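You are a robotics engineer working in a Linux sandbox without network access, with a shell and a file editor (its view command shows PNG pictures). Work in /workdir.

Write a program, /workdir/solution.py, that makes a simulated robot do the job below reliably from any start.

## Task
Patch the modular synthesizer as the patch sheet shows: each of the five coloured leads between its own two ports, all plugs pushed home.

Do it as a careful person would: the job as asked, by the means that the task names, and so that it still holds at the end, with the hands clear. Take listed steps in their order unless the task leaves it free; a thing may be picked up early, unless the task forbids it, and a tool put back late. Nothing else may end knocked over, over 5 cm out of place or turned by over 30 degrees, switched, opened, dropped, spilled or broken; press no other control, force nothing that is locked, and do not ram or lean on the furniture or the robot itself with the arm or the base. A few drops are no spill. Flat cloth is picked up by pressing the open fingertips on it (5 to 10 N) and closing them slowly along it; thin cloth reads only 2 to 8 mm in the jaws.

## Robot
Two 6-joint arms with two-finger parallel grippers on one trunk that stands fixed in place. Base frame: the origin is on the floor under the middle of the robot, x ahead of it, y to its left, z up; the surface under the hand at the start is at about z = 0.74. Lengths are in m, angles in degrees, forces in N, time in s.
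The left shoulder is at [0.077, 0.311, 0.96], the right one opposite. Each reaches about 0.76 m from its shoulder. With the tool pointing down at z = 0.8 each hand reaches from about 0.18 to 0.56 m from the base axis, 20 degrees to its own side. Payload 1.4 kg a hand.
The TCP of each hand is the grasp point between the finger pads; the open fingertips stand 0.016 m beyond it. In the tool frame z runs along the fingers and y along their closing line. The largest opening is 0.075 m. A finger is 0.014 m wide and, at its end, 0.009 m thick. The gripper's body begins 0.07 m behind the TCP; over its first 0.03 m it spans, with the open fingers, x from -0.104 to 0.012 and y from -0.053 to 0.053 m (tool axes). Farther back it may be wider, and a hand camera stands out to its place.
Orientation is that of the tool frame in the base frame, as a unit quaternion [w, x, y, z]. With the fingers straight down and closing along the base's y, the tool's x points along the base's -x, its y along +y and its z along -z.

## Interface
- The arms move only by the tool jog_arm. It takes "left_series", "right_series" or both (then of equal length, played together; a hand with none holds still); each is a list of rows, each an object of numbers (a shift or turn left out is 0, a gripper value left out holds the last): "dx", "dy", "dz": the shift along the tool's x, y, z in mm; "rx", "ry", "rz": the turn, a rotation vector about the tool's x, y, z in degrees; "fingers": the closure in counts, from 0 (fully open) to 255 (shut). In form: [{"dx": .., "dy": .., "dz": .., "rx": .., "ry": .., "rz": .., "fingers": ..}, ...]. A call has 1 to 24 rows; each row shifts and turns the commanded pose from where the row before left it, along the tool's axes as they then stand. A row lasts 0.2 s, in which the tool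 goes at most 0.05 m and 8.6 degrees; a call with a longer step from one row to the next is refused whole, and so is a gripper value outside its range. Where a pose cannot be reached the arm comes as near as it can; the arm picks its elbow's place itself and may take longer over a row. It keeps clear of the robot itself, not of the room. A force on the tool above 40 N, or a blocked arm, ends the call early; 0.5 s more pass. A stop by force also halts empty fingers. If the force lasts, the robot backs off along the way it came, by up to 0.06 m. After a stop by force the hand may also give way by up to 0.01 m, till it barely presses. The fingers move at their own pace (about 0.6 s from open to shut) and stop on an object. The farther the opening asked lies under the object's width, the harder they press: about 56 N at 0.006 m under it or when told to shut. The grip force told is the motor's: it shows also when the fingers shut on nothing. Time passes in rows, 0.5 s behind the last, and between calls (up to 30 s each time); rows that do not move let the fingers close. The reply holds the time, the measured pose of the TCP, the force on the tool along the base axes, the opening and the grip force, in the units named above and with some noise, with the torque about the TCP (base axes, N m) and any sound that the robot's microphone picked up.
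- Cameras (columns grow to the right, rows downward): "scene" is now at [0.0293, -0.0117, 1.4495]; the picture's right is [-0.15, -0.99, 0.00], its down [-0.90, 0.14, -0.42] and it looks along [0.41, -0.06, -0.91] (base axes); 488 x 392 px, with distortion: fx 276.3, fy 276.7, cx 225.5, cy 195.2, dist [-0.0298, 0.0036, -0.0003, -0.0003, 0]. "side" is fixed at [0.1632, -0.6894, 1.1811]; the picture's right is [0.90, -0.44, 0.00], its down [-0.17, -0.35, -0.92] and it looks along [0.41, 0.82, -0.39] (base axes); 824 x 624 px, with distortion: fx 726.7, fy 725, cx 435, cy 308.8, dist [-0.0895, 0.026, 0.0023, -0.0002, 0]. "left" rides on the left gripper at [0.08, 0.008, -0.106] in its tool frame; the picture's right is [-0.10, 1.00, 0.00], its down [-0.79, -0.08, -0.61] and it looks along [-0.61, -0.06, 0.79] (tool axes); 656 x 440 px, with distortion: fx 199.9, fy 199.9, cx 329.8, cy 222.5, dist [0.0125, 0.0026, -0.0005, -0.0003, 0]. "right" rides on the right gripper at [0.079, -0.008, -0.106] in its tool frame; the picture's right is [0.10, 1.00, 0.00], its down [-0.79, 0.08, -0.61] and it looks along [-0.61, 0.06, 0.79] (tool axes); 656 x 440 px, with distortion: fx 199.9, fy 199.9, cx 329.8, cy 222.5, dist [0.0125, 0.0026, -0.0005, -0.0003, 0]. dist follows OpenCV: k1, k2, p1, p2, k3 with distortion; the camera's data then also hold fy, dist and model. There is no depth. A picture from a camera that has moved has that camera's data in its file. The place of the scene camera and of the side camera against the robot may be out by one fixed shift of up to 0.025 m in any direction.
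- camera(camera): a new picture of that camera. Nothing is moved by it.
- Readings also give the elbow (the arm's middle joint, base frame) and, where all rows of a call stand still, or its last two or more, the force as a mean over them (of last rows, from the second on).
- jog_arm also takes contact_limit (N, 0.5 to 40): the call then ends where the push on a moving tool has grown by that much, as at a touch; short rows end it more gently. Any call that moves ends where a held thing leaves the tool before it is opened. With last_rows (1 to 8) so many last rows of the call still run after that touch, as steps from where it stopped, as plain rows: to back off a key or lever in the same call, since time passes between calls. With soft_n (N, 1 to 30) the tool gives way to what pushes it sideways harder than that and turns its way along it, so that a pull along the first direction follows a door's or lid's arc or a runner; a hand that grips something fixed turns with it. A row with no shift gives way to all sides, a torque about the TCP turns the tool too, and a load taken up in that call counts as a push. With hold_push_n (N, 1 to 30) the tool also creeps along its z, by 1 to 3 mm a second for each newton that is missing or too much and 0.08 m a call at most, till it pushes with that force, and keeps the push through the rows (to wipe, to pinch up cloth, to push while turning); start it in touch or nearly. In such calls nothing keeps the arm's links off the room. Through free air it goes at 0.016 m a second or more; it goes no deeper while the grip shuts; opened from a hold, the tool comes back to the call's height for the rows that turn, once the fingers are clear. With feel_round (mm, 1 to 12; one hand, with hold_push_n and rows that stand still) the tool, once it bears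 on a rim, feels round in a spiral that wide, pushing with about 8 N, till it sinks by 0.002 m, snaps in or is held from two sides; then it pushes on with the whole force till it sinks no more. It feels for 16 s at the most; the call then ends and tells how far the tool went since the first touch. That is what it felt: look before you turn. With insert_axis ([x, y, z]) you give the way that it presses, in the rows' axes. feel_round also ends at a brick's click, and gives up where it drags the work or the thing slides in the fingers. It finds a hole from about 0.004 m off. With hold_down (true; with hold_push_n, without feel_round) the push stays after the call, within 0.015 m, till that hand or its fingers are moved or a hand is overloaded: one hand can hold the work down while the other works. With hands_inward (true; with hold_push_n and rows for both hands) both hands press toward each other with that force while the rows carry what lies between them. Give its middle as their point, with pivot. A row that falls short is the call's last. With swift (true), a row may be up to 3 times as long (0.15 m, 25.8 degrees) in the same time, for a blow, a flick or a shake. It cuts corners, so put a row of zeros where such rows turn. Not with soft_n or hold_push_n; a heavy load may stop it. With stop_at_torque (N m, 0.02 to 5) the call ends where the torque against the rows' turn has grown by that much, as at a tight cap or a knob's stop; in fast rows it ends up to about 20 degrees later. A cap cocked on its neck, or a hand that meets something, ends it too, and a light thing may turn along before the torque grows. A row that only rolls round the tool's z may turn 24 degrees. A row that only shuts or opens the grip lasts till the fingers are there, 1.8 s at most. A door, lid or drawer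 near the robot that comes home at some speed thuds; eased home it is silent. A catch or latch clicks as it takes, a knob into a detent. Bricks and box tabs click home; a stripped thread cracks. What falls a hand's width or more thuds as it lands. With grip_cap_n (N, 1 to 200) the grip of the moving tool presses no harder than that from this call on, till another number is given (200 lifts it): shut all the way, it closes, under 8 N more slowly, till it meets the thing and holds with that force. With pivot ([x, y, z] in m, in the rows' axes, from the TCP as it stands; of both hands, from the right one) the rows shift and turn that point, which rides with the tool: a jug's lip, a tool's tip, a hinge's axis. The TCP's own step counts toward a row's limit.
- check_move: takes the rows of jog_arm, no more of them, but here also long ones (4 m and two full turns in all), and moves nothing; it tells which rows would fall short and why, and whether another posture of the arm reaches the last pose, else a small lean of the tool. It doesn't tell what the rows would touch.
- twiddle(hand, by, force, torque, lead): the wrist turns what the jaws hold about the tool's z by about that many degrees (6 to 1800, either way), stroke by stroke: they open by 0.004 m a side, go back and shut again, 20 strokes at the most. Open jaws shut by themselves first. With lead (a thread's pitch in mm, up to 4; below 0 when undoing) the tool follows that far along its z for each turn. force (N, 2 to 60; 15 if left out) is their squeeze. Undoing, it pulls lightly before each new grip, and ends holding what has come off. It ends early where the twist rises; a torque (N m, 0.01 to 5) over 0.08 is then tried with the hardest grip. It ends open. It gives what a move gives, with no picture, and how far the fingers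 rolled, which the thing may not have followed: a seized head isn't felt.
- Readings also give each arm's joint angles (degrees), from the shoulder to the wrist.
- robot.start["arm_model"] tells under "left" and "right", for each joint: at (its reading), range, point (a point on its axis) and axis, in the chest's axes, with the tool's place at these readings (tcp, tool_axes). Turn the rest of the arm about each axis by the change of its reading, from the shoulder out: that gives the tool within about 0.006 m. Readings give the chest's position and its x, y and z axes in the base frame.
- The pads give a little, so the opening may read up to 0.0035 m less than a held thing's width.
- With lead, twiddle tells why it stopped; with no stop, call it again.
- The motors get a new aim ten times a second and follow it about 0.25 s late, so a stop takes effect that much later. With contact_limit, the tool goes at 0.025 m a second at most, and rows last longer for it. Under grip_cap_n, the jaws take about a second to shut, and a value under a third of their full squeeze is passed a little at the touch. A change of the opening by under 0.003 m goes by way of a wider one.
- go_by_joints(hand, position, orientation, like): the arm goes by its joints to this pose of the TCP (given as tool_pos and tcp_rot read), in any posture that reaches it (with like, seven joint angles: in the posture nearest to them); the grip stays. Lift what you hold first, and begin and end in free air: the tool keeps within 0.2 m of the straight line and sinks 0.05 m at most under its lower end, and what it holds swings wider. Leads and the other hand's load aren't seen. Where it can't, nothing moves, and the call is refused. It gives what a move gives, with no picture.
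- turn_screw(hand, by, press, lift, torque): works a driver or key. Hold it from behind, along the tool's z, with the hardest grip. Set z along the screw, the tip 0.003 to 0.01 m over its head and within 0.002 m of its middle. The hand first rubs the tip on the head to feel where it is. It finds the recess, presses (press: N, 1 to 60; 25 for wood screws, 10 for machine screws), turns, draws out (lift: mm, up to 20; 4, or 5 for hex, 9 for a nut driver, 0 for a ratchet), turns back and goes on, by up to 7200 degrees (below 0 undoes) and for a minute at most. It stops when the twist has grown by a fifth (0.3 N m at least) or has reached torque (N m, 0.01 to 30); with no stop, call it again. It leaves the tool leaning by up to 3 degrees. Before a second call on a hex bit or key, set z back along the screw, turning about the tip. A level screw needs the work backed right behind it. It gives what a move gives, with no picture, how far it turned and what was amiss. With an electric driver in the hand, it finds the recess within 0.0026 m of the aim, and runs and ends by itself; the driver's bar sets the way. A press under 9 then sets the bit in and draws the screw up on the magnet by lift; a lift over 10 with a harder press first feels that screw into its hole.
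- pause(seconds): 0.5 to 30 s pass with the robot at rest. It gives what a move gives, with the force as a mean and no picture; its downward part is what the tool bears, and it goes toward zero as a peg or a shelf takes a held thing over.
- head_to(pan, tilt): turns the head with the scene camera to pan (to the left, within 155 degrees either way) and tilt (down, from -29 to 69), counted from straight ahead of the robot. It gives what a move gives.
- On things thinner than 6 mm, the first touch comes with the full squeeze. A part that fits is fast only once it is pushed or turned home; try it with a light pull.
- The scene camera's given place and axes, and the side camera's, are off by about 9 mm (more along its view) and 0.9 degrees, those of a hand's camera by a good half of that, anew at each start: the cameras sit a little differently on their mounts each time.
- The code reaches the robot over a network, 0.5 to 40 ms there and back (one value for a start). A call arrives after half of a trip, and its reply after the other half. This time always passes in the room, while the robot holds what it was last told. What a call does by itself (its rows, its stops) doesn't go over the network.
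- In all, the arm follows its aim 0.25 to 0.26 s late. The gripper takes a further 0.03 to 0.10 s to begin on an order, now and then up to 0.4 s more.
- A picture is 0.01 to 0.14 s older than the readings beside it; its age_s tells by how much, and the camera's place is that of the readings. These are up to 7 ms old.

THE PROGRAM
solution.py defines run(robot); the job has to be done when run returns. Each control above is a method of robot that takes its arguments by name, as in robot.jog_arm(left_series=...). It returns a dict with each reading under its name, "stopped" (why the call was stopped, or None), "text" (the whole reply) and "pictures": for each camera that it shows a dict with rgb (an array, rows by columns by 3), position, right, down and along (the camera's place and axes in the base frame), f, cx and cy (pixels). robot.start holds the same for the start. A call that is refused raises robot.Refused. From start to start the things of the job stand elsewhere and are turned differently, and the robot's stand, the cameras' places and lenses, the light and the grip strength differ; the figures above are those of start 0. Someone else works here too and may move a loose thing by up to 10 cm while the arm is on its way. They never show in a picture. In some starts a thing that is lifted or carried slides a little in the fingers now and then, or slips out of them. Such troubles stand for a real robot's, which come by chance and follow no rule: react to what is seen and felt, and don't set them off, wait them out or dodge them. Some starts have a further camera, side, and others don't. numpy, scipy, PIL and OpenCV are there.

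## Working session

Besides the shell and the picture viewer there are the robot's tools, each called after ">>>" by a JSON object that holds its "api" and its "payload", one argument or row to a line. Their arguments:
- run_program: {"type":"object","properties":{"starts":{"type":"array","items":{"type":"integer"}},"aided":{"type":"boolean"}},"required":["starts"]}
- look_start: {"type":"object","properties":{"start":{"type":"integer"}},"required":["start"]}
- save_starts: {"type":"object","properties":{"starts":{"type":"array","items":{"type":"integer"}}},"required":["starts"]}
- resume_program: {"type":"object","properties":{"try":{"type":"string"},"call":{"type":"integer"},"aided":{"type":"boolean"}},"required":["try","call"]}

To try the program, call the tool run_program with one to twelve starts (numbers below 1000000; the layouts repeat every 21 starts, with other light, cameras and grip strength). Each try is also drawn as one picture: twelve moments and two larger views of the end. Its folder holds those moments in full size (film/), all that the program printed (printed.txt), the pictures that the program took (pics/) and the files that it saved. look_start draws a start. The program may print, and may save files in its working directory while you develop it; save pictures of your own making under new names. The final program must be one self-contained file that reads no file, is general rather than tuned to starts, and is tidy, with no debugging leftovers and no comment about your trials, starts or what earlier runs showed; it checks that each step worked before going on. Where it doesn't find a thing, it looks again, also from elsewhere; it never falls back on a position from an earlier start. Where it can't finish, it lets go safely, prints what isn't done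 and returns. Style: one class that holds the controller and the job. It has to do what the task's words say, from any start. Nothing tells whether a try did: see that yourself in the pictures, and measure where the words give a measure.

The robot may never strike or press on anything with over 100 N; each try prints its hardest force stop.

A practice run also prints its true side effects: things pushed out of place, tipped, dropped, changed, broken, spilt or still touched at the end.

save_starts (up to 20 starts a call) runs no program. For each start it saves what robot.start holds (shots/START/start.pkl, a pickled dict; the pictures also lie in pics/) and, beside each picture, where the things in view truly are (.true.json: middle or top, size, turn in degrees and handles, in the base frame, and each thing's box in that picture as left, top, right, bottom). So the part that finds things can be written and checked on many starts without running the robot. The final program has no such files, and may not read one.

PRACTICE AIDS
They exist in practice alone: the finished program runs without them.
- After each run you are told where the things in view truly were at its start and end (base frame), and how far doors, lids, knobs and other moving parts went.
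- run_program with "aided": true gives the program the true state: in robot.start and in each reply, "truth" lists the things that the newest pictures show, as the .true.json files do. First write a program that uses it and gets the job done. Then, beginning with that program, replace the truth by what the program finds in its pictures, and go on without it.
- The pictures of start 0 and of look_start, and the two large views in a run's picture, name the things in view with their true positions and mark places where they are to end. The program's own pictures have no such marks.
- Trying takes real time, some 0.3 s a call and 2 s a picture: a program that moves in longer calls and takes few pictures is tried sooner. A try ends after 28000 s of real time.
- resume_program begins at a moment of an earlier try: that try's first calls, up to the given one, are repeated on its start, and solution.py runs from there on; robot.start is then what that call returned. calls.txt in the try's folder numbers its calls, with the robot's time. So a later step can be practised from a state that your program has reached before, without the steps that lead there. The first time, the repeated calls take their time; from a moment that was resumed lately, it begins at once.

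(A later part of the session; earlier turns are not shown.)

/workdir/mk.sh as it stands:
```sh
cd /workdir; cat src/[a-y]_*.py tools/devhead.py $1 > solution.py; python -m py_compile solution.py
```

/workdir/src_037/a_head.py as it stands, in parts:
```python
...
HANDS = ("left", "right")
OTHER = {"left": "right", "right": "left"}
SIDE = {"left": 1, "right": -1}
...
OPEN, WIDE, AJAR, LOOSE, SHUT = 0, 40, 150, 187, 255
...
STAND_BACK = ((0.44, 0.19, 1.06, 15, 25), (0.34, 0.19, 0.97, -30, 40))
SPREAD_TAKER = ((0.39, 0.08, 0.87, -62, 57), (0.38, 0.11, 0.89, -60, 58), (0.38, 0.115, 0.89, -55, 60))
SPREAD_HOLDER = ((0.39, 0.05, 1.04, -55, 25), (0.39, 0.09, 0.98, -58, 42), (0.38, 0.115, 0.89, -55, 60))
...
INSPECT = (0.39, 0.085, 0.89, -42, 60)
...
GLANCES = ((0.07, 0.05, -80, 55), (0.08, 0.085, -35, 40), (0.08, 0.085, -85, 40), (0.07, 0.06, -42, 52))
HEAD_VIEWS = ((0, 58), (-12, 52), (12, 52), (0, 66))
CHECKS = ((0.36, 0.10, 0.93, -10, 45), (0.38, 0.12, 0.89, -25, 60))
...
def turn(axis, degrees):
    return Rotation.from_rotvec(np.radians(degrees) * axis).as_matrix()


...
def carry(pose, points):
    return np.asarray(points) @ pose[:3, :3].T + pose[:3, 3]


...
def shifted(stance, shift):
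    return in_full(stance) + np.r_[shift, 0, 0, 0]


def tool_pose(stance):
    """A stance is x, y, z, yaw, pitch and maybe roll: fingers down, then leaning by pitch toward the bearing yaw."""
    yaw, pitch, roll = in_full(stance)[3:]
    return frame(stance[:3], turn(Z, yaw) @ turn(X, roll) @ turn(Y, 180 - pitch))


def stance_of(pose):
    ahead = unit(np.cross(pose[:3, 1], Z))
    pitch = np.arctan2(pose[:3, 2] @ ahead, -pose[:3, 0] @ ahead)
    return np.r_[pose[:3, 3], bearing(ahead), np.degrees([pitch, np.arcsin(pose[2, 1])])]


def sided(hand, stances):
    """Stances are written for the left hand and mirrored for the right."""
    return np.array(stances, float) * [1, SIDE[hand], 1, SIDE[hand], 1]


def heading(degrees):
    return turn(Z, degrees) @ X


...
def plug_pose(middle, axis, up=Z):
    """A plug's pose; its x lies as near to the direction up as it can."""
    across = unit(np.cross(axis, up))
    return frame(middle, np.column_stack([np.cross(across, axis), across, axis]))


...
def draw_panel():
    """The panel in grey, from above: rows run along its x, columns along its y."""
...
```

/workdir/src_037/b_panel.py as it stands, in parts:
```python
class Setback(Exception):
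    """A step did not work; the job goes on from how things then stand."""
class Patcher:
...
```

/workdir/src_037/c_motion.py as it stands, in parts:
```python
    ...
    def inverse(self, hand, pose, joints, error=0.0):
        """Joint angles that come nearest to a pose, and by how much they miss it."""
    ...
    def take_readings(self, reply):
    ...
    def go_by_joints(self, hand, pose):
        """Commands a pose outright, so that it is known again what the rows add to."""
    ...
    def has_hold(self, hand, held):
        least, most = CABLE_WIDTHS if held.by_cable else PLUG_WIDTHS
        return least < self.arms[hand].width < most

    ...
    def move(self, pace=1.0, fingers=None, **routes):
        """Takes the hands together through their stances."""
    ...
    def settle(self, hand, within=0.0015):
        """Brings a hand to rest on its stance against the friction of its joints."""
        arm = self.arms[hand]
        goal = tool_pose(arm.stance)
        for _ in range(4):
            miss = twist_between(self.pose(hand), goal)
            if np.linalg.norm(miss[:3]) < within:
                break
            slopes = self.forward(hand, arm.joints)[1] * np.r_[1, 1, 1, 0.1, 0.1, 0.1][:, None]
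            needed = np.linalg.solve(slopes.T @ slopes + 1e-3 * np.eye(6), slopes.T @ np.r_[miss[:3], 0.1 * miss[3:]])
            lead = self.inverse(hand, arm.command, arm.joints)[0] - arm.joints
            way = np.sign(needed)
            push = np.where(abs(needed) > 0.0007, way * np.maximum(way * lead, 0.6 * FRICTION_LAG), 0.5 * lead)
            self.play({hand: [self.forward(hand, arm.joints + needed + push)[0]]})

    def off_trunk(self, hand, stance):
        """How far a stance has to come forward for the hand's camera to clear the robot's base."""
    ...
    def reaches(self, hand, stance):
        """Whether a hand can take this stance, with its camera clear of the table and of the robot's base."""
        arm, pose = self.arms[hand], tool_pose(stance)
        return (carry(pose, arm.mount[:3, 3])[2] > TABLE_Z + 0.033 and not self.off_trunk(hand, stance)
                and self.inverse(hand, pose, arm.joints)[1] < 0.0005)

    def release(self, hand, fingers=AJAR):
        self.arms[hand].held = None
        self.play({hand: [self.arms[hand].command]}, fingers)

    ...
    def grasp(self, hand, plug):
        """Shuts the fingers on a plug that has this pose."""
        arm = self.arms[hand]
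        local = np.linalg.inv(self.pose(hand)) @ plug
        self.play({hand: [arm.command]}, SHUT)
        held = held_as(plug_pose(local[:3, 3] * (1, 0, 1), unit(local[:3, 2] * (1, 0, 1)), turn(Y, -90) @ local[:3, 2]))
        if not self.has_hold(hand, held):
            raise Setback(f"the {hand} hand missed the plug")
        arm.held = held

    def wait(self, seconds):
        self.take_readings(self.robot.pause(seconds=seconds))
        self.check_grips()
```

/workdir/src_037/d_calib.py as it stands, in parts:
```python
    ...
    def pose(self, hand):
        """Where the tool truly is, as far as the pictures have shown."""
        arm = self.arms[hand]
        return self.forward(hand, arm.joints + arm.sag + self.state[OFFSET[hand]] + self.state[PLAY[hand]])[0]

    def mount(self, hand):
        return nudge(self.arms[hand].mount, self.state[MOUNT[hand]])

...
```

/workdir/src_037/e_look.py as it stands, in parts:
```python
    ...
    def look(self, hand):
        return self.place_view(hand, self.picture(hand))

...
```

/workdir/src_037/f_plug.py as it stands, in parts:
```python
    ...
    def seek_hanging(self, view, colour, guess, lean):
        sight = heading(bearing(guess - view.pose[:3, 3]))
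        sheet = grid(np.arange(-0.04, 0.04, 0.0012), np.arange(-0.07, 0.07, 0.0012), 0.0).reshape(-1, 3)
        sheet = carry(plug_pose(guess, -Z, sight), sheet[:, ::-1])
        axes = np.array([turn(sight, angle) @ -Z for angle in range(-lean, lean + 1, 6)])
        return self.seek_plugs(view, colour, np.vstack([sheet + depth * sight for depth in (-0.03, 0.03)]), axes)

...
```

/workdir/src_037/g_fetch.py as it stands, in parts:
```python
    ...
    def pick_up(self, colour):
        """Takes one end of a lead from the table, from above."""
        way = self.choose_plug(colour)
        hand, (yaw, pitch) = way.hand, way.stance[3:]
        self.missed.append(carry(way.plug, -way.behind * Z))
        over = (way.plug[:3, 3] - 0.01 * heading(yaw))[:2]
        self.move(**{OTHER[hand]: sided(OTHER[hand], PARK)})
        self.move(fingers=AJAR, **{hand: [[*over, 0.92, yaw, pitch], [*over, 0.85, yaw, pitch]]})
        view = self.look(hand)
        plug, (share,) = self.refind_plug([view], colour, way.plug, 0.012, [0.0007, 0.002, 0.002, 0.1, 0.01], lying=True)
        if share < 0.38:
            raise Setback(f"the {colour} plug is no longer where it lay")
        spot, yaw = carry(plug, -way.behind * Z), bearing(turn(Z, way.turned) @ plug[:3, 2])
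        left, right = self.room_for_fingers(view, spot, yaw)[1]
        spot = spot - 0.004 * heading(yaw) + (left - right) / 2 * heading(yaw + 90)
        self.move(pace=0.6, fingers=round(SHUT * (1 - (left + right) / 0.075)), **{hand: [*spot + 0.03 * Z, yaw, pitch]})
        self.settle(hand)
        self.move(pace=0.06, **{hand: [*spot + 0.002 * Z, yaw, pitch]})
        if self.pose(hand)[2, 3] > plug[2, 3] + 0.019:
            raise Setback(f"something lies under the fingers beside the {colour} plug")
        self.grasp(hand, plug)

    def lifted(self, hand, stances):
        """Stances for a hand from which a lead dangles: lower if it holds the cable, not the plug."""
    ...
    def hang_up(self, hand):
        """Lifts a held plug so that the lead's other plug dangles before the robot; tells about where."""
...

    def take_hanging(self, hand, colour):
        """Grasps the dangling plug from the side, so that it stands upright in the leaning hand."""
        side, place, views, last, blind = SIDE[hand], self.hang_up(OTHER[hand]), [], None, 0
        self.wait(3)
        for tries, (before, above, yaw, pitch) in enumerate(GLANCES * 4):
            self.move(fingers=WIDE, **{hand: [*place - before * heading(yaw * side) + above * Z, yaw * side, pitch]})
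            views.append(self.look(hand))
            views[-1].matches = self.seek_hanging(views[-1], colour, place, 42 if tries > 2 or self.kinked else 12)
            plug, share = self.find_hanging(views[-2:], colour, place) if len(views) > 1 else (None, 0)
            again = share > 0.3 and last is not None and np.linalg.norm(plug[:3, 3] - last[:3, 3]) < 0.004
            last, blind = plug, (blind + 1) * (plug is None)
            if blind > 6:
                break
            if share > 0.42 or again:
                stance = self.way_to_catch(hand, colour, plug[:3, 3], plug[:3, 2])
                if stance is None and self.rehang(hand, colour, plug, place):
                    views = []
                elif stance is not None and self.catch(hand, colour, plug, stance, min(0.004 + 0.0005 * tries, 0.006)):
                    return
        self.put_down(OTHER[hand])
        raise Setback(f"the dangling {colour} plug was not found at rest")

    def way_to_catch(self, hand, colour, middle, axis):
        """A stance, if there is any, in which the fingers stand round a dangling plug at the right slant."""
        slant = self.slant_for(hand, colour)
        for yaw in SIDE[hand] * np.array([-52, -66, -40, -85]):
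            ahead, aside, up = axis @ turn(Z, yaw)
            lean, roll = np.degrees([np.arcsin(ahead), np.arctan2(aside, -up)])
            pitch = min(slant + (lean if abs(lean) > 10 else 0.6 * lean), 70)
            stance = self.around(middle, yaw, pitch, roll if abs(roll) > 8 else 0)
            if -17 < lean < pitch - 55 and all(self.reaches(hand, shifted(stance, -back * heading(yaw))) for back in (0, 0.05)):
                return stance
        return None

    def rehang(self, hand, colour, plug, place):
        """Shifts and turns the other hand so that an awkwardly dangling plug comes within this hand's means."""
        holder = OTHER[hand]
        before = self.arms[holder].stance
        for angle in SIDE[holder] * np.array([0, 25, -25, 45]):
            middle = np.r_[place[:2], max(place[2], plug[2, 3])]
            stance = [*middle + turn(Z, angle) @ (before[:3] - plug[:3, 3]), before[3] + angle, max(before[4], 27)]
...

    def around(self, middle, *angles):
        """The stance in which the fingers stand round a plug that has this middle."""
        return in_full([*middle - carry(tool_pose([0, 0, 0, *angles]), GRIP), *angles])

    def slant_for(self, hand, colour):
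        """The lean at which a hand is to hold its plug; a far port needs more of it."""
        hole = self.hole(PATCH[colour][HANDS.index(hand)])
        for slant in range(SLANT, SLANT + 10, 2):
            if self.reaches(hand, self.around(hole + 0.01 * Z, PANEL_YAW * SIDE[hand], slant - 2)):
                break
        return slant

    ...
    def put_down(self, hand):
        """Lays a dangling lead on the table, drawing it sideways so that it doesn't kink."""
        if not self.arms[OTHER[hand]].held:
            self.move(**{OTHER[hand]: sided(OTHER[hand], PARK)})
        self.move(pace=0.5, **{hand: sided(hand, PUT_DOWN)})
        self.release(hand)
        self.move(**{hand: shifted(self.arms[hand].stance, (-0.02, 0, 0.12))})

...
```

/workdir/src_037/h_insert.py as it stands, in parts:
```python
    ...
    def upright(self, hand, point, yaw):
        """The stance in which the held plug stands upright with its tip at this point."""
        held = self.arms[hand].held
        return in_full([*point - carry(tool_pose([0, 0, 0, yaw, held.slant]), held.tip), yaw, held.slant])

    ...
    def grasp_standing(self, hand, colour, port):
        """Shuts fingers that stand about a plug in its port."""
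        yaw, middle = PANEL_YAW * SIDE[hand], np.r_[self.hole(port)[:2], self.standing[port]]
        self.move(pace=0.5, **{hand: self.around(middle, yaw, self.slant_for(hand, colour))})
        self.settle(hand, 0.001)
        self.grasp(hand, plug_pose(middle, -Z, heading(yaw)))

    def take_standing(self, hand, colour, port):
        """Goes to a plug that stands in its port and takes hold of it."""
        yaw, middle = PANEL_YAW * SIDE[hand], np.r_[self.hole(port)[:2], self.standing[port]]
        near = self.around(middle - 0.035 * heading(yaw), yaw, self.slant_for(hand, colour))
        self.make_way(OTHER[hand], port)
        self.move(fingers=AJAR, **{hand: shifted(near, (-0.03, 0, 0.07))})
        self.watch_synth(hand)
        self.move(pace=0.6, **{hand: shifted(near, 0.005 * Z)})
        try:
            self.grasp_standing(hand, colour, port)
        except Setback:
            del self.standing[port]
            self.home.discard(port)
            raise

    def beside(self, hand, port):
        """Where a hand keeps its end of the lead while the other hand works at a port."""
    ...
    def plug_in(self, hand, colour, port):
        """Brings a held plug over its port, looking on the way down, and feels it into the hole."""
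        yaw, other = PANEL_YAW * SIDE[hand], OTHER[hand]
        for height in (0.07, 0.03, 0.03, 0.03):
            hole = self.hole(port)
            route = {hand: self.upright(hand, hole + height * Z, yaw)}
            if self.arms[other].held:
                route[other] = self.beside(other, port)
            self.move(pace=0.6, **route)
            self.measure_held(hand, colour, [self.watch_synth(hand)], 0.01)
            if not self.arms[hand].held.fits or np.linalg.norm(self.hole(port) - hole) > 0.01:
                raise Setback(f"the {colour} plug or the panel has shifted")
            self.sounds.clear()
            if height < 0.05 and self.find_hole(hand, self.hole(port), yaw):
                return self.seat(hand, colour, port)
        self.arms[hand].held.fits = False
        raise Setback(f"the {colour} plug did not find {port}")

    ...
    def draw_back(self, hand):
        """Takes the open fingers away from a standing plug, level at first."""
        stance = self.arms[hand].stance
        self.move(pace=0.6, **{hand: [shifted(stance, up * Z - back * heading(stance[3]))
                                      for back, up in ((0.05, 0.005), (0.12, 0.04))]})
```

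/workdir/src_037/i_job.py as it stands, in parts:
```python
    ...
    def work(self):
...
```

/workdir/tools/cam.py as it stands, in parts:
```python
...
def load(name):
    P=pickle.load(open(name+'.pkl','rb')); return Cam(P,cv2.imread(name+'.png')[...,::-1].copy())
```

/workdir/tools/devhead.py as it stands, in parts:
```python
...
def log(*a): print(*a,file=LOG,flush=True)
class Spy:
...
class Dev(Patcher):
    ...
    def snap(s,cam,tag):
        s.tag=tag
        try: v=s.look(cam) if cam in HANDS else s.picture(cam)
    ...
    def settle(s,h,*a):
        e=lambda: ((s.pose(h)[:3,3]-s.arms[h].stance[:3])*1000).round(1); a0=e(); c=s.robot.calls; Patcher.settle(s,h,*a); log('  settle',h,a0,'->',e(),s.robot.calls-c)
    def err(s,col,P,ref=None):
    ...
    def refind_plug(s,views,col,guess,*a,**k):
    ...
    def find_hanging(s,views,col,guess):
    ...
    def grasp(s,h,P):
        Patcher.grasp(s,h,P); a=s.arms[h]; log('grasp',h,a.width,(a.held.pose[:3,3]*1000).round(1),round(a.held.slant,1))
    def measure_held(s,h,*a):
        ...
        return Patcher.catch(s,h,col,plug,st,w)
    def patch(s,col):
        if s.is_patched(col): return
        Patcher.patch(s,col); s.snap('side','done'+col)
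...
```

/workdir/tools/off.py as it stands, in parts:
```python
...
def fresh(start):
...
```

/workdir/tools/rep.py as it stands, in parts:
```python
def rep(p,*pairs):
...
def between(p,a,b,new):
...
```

View /workdir/v/a.png

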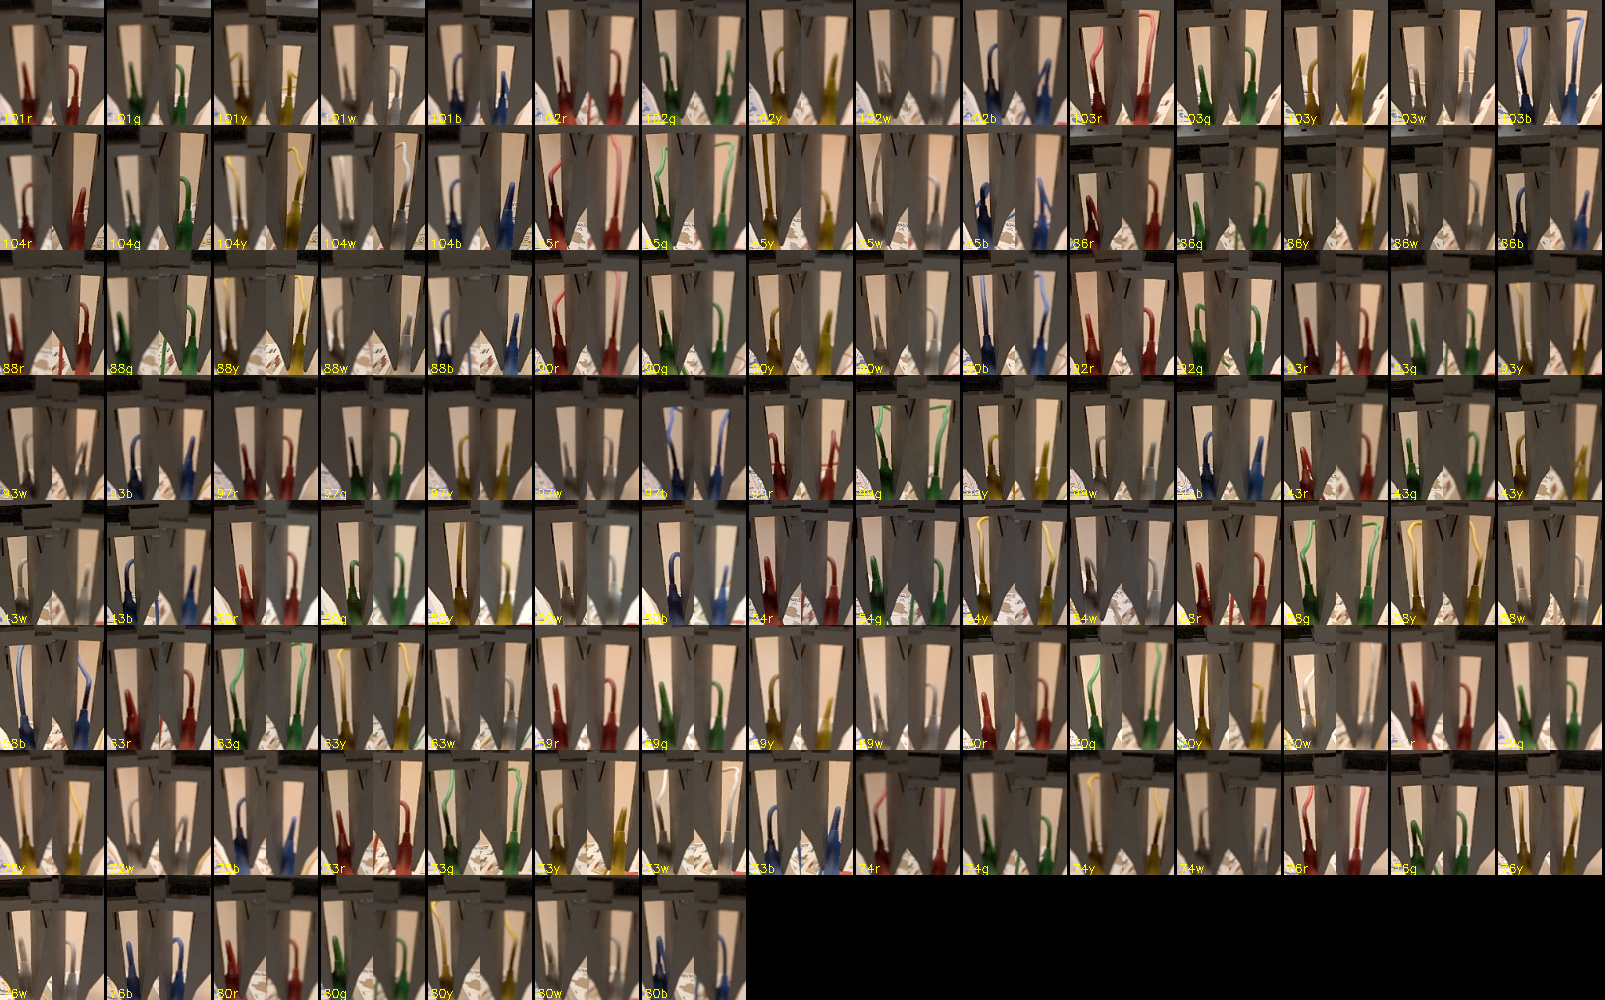

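```bash
cd /workdir; grep -c "chosen.* 0.044 " runs/03[67]*/log.txt | grep -v ":0"; cat > e15.py <<'E'
def run(robot):
    import traceback
    try:
        s=Dev.__new__(Dev); s.__dict__.update(pickle.load(open('/workdir/runs/037_start85/058_left_222.pkl','rb'))['ctl']); s.robot=Spy(robot); s.texture=draw_panel(); s.n=100
        s.arms['left'].held=None; s.take_readings(robot.start)
        a=s.arms['left']; a.command=a.read; a.stance=stance_of(s.pose('left')); st=a.stance.copy()
        s.snap('side','a'); log(a.force, s.synth_true[:2,3], a.stance)
        for back,up,pitch in ((0.025,0.006,50),(0.05,0.01,40),(0.075,0.02,33),(0.1,0.03,27),(0.125,0.04,22),(0.15,0.06,15)):
            t=shifted(st,up*Z-back*heading(st[3])); t[4]=pitch
            s.move(pace=0.6,left=t); s.snap('side',str(pitch)); log(back,a.force,s.synth_true[:2,3])
    except Exception as e: log(traceback.format_exc()[-500:])
    print(open('log.txt').read()[-1500:])
E
sh mk.sh e15.py
```

```text
runs/036_start43/log.txt:1
runs/036_start50/log.txt:1
runs/036_start70/log.txt:1
runs/036_start80/log.txt:1
runs/037_start101/log.txt:1
runs/037_start85/log.txt:3
```

>>> {"api": "resume_program", "payload": {
  "try": "037_start85",
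  "call": 269,
  "aided": true
}}

```text
start 85: the program ran to its end; ended at 413 s after 2 calls; force stops 1, the hardest at 40 N; side effects: none; picture: runs/038_start85/film.png
truly, at the start (base frame, m): red synth lead middle [0.304, -0.059, 0.743]; red plug middle [0.4, -0.043, 0.746], turned -93.0 degrees; red plug middle [0.398, -0.085, 0.746], turned -93.0 degrees; yellow synth lead middle [0.39, 0.304, 0.743]; yellow plug middle [0.488, 0.304, 0.746], turned -103.0 degrees; yellow plug middle [0.479, 0.263, 0.746], turned -103.0 degrees; green synth lead middle [0.453, -0.21, 0.743]; green plug middle [0.551, -0.203, 0.746], turned -98.0 degrees; green plug middle [0.545, -0.245, 0.746], turned -98.0 degrees; blue synth lead middle [0.302, 0.119, 0.743]; blue plug middle [0.395, 0.149, 0.746], turned -84.0 degrees; blue plug middle [0.399, 0.108, 0.746], turned -84.0 degrees; white synth lead middle [0.279, 0.039, 0.743]; white plug middle [0.371, 0.073, 0.746], turned -82.0 degrees; white plug middle [0.377, 0.031, 0.746], turned -82.0 degrees; brown mailer left front ear middle [0.304, -0.418, 0.741], turned to -0.0 degrees (shut 90.0, open 0.0)
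truly, at the end (base frame, m): red synth lead middle [0.579, 0.171, 0.882]; red plug middle [0.542, 0.144, 0.802], turned 99.0 degrees; red plug middle [0.538, 0.192, 0.802], turned 149.0 degrees; yellow synth lead middle [0.37, 0.069, 0.752]; yellow plug middle [0.458, 0.106, 0.746], turned 138.0 degrees; yellow plug middle [0.426, 0.136, 0.747], turned 90.0 degrees; green synth lead middle [0.524, 0.012, 0.791]; green plug middle [0.411, 0.041, 0.749], turned 54.0 degrees; green plug middle [0.529, 0.102, 0.796], turned 70.0 degrees; blue synth lead middle [0.302, 0.119, 0.743]; blue plug middle [0.395, 0.149, 0.746], turned -84.0 degrees; blue plug middle [0.399, 0.108, 0.746], turned -84.0 degrees; white synth lead middle [0.279, 0.039, 0.743]; white plug middle [0.371, 0.073, 0.746], turned -82.0 degrees; white plug middle [0.377, 0.031, 0.746], turned -82.0 degrees; modular synthesizer middle [0.556, 0.048, 0.766], turned -86.0 degrees
truly, parts that move: brown mailer left front ear turns from 90 (shut) to 0 (open) degrees: -0 at the start, -0 to -0 on the way, -0 at the end; brown mailer left inner wall turns from 90 (shut) to 0 (open) degrees: -0 at the start, -0 to -0 on the way, -0 at the end
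[-0.2  0.9 -1.3] [0.556 0.048] [  0.514    0.1341   0.9029 -31.6994  77.5163   2.7564]
lution.py", line 1465, in run
    s.move(pace=0.6,left=t); s.snap('side',str(pitch)); log(back,a.force,s.synth_true[:2,3])
    ~~~~~~^^^^^^^^^^^^^^^^^
  File "solution.py", line 564, in move
    if not self.play(paths, fingers):
           ~~~~~~~~~^^^^^^^^^^^^^^^^
  File "solution.py", line 507, in play
    self.check_grips()
    ~~~~~~~~~~~~~~~~^^
  File "solution.py", line 540, in check_grips
    raise Setback(f"the {hand} hand lost its plug")
<run_path>.Setback: the right hand lost its plug
```

```bash
cd /workdir; cat tools/rep.py; cat > v/ed.py <<'E'
import sys; sys.path.insert(0,'tools')
from rep import *
rep('src/a_head.py',
 ('SPREAD_TAKER = ((0.39, 0.08, 0.87, -62, 57), (0.38, 0.11, 0.89, -60, 58), (0.38, 0.115, 0.89, -55, 60))',
  'SPREAD_TAKER = ((0.37, 0.085, 0.83, -70, 57), (0.38, 0.125, 0.865, -70, 58), (0.38, 0.115, 0.89, -55, 60))'))
rep('src/c_motion.py',
 ('''        """Shuts the fingers on a plug that has this pose."""''','''        """Shuts the fingers on a plug that has this pose; tells whether they hold it."""'''),
 ('''        if not self.has_hold(hand, held):
            raise Setback(f"the {hand} hand missed the plug")
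        arm.held = held
''','''        arm.held = held if self.has_hold(hand, held) else None
        return bool(arm.held)
'''),
 ('''        """Brings a hand to rest on its stance against the friction of its joints."""''',
  '''        """Brings a hand to rest on its stance against the friction of its joints; tells how far off it stays."""'''),
 ('''arm.joints + needed + push)[0]]})
''','''arm.joints + needed + push)[0]]})
        return np.linalg.norm(self.pose(hand)[:3, 3] - goal[:3, 3])
'''))
rep('src/g_fetch.py',
 ('''        self.grasp(hand, plug)

    def lifted''','''        if not self.grasp(hand, plug):
            raise Setback(f"the {hand} hand missed the {colour} plug")

    def lifted'''))
between('src/g_fetch.py','    def take_hanging','    def around','''    def take_hanging(self, hand, colour):
        """Grasps the dangling plug from the side, so that it stands upright in the leaning hand."""
        side, place = SIDE[hand], self.hang_up(OTHER[hand])
        views, last, blind, yaws = [], None, 0, CATCH_YAWS
        self.wait(3)
        for tries, (before, above, yaw, pitch) in enumerate(GLANCES * 4):
            self.move(fingers=WIDE, **{hand: [*place - before * heading(yaw * side) + above * Z, yaw * side, pitch]})
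            views.append(self.look(hand))
            views[-1].matches = self.seek_hanging(views[-1], colour, place, 42 if tries > 2 or self.kinked else 12)
            plug, share = self.find_hanging(views[-2:], colour, place) if len(views) > 1 else (None, 0)
            again = share > 0.3 and last is not None and np.linalg.norm(plug[:3, 3] - last[:3, 3]) < 0.004
            last, blind = plug, (blind + 1) * (plug is None)
            if blind > 6:
                break
            if share > 0.42 or again:
                stance = self.way_to_catch(hand, colour, plug[:3, 3], plug[:3, 2], yaws)
                if stance is None:
                    if self.rehang(hand, colour, plug, place):
                        views = []
                elif self.catch(hand, colour, plug, stance, min(0.004 + 0.0005 * tries, 0.006)):
                    return
                else:
                    yaws = sorted(yaws, key=lambda yaw: yaw * side == stance[3])
        self.put_down(OTHER[hand])
        raise Setback(f"the dangling {colour} plug was not caught")

    def way_to_catch(self, hand, colour, middle, axis, yaws=CATCH_YAWS):
        """A stance, if there is any, in which the fingers stand round a dangling plug at the right slant."""
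        slant = self.slant_for(hand, colour)
        for yaw in SIDE[hand] * np.array(yaws):
            ahead, aside, up = axis @ turn(Z, yaw)
            lean, roll = np.degrees([np.arcsin(ahead), np.arctan2(aside, -up)])
            pitch = np.clip(slant + (lean if abs(lean) > 10 else 0.6 * lean), 53, 70)
            stance = self.around(middle, yaw, pitch, roll if abs(roll) > 8 else 0)
            if 55 < pitch - lean < 70 and all(
                    self.reaches(hand, shifted(stance, -back * heading(yaw))) for back in (0, 0.05)):
                return stance
        return None

    def rehang(self, hand, colour, plug, place):
        """Shifts and turns the other hand so that an awkwardly dangling plug comes within this hand's means."""
        holder = OTHER[hand]
        before = self.arms[holder].stance
        for angle in SIDE[holder] * np.array([0, 25, -25, 45]):
            middle, axis = np.r_[place[:2], max(place[2], plug[2, 3])], turn(Z, angle) @ plug[:3, 2]
            stance = [*middle + turn(Z, angle) @ (before[:3] - plug[:3, 3]), before[3] + angle, max(before[4], 27)]
            if self.reaches(holder, stance) and self.way_to_catch(hand, colour, middle, axis) is not None:
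                self.move(pace=0.15, **{holder: stance})
                self.wait(4)
                return True
        return False

    def catch(self, hand, colour, plug, stance, within):
        """Closes in on a dangling plug and grasps it if it hangs still; tells whether that worked."""
        ahead = heading(stance[3])
        back = shifted(stance, -0.055 * ahead)
        self.move(pace=0.7, **{hand: [back, stance]})
        near, (share,) = self.refind_plug([self.look(hand)], colour, plug_pose(plug[:3, 3], plug[:3, 2], ahead),
                                          0.008, [0.0015, 0.002, 0.002, 0.03, 0.01])
        if share > 0.3 and np.linalg.norm(near[:3, 3] - plug[:3, 3]) < within:
            self.arms[hand].stance = self.around(near[:3, 3], *stance[3:])
            if self.settle(hand) < 0.005 and self.grasp(hand, near):
                return True
            self.release(hand, WIDE)
        self.move(**{hand: back})
        return False

''')
rep('src/a_head.py',('HEAD_VIEWS =','CATCH_YAWS = (-52, -66, -40, -85)\nHEAD_VIEWS ='))
rep('src/h_insert.py',
 ('''        self.grasp(hand, plug_pose(middle, -Z, heading(yaw)))
''','''        if not self.grasp(hand, plug_pose(middle, -Z, heading(yaw))):
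            del self.standing[port]
            self.home.discard(port)
            raise Setback(f"the {colour} plug does not stand in {port}")
'''),
 ('''        try:
            self.grasp_standing(hand, colour, port)
        except Setback:
            del self.standing[port]
            self.home.discard(port)
            raise
''','''        self.grasp_standing(hand, colour, port)
'''),
 ('''        for height in (0.07, 0.03, 0.03, 0.03):
            hole = self.hole(port)
            route = {hand: self.upright(hand, hole + height * Z, yaw)}
''','''        for back, height in ((0.035, 0.06), (0, 0.03), (0, 0.03), (0, 0.03)):
            hole = self.hole(port)
            route = {hand: self.upright(hand, hole - back * heading(yaw) + height * Z, yaw)}
'''),
 ('if height < 0.05 and self.find_hole','if not back and self.find_hole'),
 ('''        """Takes the open fingers away from a standing plug, level at first."""
        stance = self.arms[hand].stance
        self.move(pace=0.6, **{hand: [shifted(stance, up * Z - back * heading(stance[3]))
                                      for back, up in ((0.05, 0.005), (0.12, 0.04))]})
''','''        """Takes the open fingers away from a standing plug, tipping them down so that its cable slides off."""
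        arm = self.arms[hand]
        yaw, pitch = arm.stance[3:5]
        self.move(pace=0.6, **{hand: [[*arm.stance[:3] - back * heading(yaw) + up * Z, yaw, pitch - tip]
                                      for back, up, tip in ((0.05, 0.012, 17), (0.12, 0.045, 30))]})
        self.go_by_joints(hand, arm.command)
'''))
rep('tools/devhead.py',
 ("Patcher.settle(s,h,*a); log('  settle',h,a0,'->',e(),s.robot.calls-c)","r=Patcher.settle(s,h,*a); log('  settle',h,a0,'->',e(),s.robot.calls-c); return r"),
 ("Patcher.grasp(s,h,P); a=s.arms[h]; log('grasp',h,a.width,(a.held.pose[:3,3]*1000).round(1),round(a.held.slant,1))",
  "r=Patcher.grasp(s,h,P); a=s.arms[h]; log('grasp',h,a.width,*(((a.held.pose[:3,3]*1000).round(1),round(a.held.slant,1)) if r else ('MISSED',))); return r"),
 ("    def patch(s,col):","    def draw_back(s,h):\n        Patcher.draw_back(s,h); log('  drawn',h,s.arms[h].force.round())\n    def patch(s,col):"))
E
python v/ed.py; cat > e16.py <<'E'
class Cab(Dev):
    def ways_to_pick(s,*a):
        for w in Dev.ways_to_pick(s,*a):
            w.cost+=-0.35 if w.behind else 0.4
            yield w
def run(robot):
    import traceback
    try:
        s=Cab(Spy(robot)); s.robot.most=10; s.most_setbacks=10; s.work()
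    except Exception as e: log(traceback.format_exc()[-500:] if not isinstance(e,SystemError) else 'ABORT')
    print(len(s.home),s.robot.time)
E
sh mk.sh e16.py; cat > v/t1.py <<'E'
exec(open('/workdir/tools/off.py').read())
s=fresh(0)
for h in HANDS:
    a=s.arms[h]
    a.joints=s.inverse(h,tool_pose(sided(h,INSPECT)),a.joints)[0]
    for st in SPREAD_TAKER:
        j,m=s.inverse(h,tool_pose(sided(h,st)),a.joints); print(h,st,round(m*1000,2),np.degrees(j).round(0),carry(tool_pose(sided(h,st)),a.mount[:3,3])); a.joints=j
E
timeout 100 python v/t1.py
```

```text
def rep(p,*pairs):
    p='/workdir/'+p; s=open(p).read()
    for a,b in pairs:
        assert s.count(a)==1,(p,a,s.count(a)); s=s.replace(a,b)
    open(p,'w').write(s)
def between(p,a,b,new):
    p='/workdir/'+p; s=open(p).read(); i=s.index(a); j=s.index(b,i+1) if b else len(s); open(p,'w').write(s[:i]+new+s[j:])
left (0.37, 0.085, 0.83, -70, 57) 0.0 [ 21.  16. 143. -24.  51. -32.] [0.3316 0.2127 0.821 ]
left (0.38, 0.125, 0.865, -70, 58) 0.0 [ 13.   8. 140.  -9.  45. -39.] [0.3416 0.2525 0.8537]
left (0.38, 0.115, 0.89, -55, 60) 0.0 [ 19.  -1. 147. -21.  59. -20.] [0.3102 0.2278 0.874 ]
right (0.37, 0.085, 0.83, -70, 57) 0.0 [ 21.  16. 143. -24.  51. -32.] [ 0.3327 -0.2134  0.8204]
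right (0.38, 0.125, 0.865, -70, 58) 0.0 [ 13.   8. 140.  -9.  45. -39.] [ 0.3428 -0.2532  0.8531]
right (0.38, 0.115, 0.89, -55, 60) 0.0 [ 19.  -1. 147. -20.  59. -20.] [ 0.3112 -0.2288  0.8734]
```

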